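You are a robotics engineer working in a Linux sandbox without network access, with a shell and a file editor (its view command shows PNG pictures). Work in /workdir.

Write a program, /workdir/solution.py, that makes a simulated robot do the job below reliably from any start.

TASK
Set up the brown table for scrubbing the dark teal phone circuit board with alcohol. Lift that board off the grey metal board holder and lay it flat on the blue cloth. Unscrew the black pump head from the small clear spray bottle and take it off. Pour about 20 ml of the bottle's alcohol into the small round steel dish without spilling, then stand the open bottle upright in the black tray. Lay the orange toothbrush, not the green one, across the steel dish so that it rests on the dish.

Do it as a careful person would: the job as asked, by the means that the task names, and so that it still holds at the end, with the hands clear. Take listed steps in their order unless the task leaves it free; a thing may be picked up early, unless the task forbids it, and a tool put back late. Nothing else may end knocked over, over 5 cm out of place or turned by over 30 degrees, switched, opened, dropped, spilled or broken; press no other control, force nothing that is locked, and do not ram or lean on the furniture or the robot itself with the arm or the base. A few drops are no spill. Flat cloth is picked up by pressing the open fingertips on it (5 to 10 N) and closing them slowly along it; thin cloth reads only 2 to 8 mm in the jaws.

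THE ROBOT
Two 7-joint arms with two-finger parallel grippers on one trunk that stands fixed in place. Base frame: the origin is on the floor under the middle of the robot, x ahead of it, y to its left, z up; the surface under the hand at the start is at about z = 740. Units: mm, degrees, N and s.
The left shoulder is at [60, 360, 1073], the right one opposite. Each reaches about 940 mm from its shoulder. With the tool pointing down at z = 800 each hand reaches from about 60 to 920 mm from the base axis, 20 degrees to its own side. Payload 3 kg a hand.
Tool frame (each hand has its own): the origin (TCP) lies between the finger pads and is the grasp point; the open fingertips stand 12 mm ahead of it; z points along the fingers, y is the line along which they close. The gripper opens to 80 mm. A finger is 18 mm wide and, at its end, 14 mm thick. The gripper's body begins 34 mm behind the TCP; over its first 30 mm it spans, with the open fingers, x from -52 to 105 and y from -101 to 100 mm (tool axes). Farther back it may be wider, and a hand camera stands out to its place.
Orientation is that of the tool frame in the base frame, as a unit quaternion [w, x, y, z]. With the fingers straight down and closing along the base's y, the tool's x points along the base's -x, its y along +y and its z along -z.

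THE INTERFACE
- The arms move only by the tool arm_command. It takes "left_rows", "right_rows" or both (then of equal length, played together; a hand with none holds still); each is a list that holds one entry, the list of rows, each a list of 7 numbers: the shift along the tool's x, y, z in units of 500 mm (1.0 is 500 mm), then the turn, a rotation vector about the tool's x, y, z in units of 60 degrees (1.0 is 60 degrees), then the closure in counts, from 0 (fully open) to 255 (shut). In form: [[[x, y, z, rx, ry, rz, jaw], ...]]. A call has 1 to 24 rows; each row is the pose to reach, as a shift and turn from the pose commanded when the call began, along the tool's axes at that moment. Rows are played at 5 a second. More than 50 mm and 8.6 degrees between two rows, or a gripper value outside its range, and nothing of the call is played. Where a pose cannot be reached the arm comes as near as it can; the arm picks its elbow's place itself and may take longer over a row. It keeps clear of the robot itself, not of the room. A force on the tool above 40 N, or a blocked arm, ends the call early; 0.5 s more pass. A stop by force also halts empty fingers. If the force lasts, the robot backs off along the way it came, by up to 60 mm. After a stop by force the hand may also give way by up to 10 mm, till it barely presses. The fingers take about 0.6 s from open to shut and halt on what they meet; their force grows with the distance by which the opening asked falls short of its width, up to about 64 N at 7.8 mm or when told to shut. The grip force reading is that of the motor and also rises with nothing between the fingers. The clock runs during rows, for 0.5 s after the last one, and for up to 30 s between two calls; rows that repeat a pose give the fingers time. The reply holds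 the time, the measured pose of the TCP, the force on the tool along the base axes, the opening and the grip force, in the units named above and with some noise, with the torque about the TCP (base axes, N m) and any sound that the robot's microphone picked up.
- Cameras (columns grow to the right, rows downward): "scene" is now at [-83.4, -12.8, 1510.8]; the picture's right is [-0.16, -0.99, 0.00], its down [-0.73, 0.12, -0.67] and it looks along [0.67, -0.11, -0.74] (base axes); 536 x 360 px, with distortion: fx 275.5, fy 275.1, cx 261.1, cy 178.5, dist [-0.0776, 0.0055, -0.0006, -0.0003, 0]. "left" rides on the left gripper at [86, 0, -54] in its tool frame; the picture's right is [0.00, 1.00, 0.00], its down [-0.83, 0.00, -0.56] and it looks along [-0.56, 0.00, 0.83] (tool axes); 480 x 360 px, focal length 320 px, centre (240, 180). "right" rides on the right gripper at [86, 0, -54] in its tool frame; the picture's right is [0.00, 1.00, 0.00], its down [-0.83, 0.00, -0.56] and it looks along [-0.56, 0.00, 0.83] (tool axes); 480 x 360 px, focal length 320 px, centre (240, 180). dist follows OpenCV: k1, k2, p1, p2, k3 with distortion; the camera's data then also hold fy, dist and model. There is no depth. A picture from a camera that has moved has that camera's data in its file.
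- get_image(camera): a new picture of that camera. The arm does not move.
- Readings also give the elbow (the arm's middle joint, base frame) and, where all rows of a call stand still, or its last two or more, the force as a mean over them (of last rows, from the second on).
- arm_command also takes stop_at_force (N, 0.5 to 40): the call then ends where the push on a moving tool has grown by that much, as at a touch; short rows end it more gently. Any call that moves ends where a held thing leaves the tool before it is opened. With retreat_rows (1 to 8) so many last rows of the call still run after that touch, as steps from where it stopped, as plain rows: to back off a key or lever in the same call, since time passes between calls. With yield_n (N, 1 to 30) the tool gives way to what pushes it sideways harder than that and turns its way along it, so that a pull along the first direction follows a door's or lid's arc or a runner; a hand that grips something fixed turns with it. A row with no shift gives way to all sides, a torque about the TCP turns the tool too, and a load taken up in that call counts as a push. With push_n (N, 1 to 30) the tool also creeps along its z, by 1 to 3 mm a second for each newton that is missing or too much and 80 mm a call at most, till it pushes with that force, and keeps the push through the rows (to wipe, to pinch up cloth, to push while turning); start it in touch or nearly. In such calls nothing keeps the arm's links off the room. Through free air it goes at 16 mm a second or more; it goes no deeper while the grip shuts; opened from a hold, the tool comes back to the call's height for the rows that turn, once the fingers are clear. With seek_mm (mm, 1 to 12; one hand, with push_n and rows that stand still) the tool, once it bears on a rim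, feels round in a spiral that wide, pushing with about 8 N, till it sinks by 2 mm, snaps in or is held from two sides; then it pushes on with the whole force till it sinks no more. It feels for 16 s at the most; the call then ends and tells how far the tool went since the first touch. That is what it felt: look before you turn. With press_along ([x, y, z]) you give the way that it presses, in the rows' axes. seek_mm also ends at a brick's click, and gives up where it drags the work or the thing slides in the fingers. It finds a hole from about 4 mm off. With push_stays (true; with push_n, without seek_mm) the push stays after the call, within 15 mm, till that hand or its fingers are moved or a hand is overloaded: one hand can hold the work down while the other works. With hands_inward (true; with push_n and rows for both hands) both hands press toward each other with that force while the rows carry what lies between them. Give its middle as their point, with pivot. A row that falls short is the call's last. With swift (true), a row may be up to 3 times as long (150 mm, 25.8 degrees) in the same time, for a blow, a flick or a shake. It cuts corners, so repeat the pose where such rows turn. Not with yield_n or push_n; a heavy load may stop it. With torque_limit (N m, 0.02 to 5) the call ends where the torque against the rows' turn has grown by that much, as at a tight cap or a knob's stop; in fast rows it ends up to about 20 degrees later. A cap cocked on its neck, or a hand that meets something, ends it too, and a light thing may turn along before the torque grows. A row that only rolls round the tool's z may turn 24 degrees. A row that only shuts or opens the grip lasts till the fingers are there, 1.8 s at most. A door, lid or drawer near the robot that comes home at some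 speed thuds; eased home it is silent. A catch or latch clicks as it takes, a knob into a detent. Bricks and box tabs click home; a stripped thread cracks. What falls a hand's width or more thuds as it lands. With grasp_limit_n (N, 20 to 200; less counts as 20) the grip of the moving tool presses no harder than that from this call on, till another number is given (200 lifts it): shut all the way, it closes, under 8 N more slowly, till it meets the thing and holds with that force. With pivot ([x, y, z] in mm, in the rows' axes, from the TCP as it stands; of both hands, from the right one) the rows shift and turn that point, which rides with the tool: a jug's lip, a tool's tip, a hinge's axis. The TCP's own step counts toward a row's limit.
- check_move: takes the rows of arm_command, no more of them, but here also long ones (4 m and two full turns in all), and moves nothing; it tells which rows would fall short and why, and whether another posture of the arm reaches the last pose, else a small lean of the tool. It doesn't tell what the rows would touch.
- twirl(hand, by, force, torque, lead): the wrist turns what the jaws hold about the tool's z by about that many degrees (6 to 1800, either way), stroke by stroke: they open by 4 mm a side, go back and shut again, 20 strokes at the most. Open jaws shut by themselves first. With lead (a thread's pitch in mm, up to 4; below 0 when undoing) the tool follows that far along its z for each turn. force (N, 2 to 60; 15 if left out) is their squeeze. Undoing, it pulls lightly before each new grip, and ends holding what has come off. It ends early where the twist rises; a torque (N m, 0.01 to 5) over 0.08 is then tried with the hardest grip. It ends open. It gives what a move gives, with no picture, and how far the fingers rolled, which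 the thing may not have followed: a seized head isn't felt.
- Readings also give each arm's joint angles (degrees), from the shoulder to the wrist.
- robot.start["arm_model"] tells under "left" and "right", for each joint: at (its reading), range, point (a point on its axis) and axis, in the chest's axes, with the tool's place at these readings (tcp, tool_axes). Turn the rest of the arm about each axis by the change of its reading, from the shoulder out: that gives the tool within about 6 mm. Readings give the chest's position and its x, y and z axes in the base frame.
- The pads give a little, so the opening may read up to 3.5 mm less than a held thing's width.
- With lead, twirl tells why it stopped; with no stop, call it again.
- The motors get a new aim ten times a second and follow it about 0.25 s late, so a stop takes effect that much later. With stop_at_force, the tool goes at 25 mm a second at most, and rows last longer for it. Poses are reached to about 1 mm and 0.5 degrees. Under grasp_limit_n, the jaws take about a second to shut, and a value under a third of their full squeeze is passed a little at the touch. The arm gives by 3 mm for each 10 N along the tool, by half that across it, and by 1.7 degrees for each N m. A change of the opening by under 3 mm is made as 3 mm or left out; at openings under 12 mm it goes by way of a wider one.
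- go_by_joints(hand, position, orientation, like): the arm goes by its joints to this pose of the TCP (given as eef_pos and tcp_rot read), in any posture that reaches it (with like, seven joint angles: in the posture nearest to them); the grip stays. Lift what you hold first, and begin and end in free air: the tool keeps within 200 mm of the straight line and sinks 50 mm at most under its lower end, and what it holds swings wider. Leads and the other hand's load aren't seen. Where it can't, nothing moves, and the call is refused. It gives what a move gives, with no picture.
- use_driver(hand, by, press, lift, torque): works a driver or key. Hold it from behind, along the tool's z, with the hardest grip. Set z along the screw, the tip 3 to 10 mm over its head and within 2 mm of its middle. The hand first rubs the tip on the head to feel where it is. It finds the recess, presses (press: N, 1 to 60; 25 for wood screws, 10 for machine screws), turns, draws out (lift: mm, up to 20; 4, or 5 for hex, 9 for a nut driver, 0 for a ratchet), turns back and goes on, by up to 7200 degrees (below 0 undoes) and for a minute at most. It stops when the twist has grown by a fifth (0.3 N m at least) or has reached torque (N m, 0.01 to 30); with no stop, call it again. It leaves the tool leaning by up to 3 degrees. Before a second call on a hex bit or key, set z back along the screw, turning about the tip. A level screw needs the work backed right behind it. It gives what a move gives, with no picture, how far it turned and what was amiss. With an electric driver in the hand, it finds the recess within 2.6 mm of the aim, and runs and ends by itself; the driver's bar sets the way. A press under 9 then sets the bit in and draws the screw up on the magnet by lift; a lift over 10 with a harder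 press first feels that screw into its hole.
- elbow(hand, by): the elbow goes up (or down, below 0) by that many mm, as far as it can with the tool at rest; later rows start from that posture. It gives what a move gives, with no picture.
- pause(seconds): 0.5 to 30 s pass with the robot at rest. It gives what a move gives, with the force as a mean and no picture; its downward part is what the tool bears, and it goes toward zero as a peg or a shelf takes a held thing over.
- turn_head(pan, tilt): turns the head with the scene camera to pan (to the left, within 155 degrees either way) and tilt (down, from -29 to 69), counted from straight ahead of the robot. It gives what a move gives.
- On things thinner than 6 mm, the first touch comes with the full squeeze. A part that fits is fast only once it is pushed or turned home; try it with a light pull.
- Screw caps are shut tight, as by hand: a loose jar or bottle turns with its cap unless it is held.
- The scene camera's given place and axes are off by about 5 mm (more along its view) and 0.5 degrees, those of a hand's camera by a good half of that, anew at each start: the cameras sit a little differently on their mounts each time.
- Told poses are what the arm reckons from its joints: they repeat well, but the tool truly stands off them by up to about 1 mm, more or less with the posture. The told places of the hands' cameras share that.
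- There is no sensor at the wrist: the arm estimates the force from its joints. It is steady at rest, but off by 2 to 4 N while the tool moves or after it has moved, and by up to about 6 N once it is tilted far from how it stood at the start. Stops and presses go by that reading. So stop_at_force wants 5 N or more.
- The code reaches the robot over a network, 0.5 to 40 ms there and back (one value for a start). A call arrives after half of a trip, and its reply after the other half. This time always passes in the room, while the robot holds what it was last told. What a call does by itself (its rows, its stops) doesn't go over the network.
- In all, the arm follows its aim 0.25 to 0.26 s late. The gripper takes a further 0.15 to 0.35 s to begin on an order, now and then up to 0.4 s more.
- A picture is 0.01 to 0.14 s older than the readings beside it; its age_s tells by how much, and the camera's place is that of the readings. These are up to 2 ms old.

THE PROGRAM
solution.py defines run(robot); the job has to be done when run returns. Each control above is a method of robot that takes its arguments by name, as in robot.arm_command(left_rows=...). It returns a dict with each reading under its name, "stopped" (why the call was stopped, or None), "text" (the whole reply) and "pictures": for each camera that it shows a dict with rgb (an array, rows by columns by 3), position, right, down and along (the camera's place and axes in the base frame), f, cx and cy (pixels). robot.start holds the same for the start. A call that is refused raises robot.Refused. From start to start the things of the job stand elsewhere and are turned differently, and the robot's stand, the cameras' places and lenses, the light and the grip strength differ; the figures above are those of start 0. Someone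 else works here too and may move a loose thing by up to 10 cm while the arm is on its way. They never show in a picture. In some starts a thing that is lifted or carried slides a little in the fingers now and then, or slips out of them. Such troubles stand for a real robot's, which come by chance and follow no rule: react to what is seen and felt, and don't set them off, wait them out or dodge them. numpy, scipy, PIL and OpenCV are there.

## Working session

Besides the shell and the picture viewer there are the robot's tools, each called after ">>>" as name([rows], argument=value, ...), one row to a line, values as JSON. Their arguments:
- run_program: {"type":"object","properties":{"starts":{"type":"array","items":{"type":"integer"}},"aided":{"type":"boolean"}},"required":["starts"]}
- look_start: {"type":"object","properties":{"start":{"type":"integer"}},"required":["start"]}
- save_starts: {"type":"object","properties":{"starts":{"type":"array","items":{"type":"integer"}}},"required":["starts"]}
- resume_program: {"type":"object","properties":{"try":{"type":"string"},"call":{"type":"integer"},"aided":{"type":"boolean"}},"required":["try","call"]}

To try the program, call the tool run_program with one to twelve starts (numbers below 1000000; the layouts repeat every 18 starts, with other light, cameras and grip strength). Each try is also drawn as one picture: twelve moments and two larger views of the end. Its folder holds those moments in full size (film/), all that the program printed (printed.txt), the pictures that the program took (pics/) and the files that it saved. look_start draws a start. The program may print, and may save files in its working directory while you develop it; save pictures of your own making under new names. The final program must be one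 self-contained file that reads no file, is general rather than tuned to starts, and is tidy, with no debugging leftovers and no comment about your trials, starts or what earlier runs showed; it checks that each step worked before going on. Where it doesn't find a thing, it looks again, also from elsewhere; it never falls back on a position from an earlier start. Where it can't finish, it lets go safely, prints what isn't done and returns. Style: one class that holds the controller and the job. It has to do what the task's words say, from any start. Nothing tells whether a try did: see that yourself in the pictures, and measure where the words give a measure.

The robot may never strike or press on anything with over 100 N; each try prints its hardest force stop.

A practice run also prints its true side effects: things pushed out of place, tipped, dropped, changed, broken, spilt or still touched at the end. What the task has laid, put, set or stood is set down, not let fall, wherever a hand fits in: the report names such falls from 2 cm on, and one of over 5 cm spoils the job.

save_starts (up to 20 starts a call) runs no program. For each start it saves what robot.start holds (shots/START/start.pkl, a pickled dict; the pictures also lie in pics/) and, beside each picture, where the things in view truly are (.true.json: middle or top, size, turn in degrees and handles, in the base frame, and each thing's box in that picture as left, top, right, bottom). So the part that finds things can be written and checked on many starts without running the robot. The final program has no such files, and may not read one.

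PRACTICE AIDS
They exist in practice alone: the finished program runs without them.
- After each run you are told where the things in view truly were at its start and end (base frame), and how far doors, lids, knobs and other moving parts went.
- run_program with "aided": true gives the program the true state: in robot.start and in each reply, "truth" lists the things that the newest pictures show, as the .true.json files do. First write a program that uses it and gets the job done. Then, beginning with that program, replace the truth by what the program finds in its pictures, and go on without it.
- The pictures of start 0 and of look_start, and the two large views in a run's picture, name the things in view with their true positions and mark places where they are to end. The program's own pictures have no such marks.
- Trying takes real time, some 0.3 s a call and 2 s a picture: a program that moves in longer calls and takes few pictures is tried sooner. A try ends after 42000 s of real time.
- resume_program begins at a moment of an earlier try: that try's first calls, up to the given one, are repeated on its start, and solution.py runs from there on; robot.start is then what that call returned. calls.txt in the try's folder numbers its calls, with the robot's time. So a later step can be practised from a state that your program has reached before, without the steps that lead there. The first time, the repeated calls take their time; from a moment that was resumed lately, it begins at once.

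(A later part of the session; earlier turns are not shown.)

View /workdir/pics/ends_b.png

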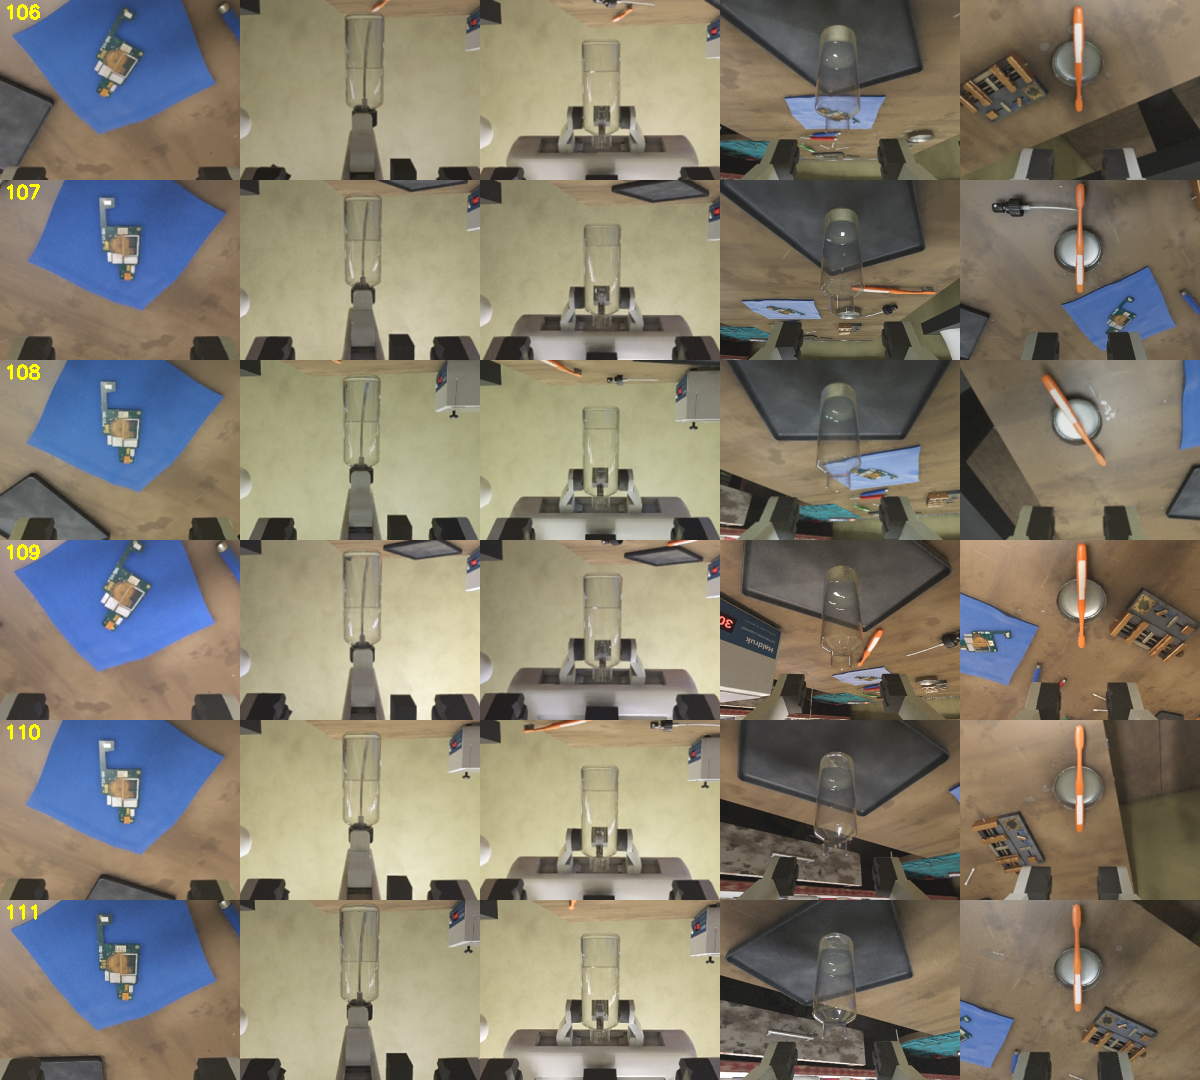

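View /workdir/pics/ends_c.png

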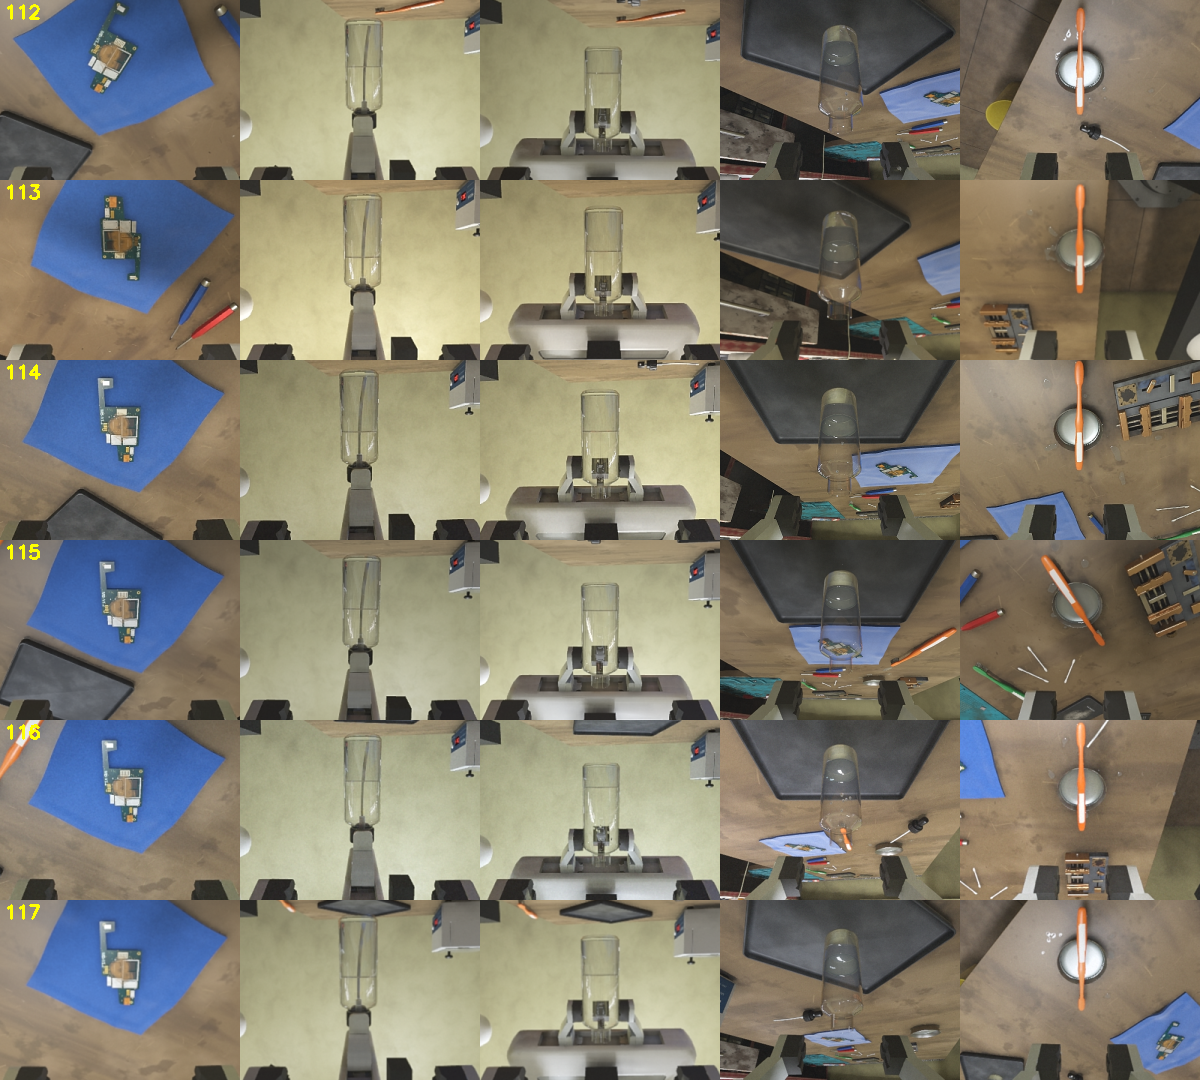

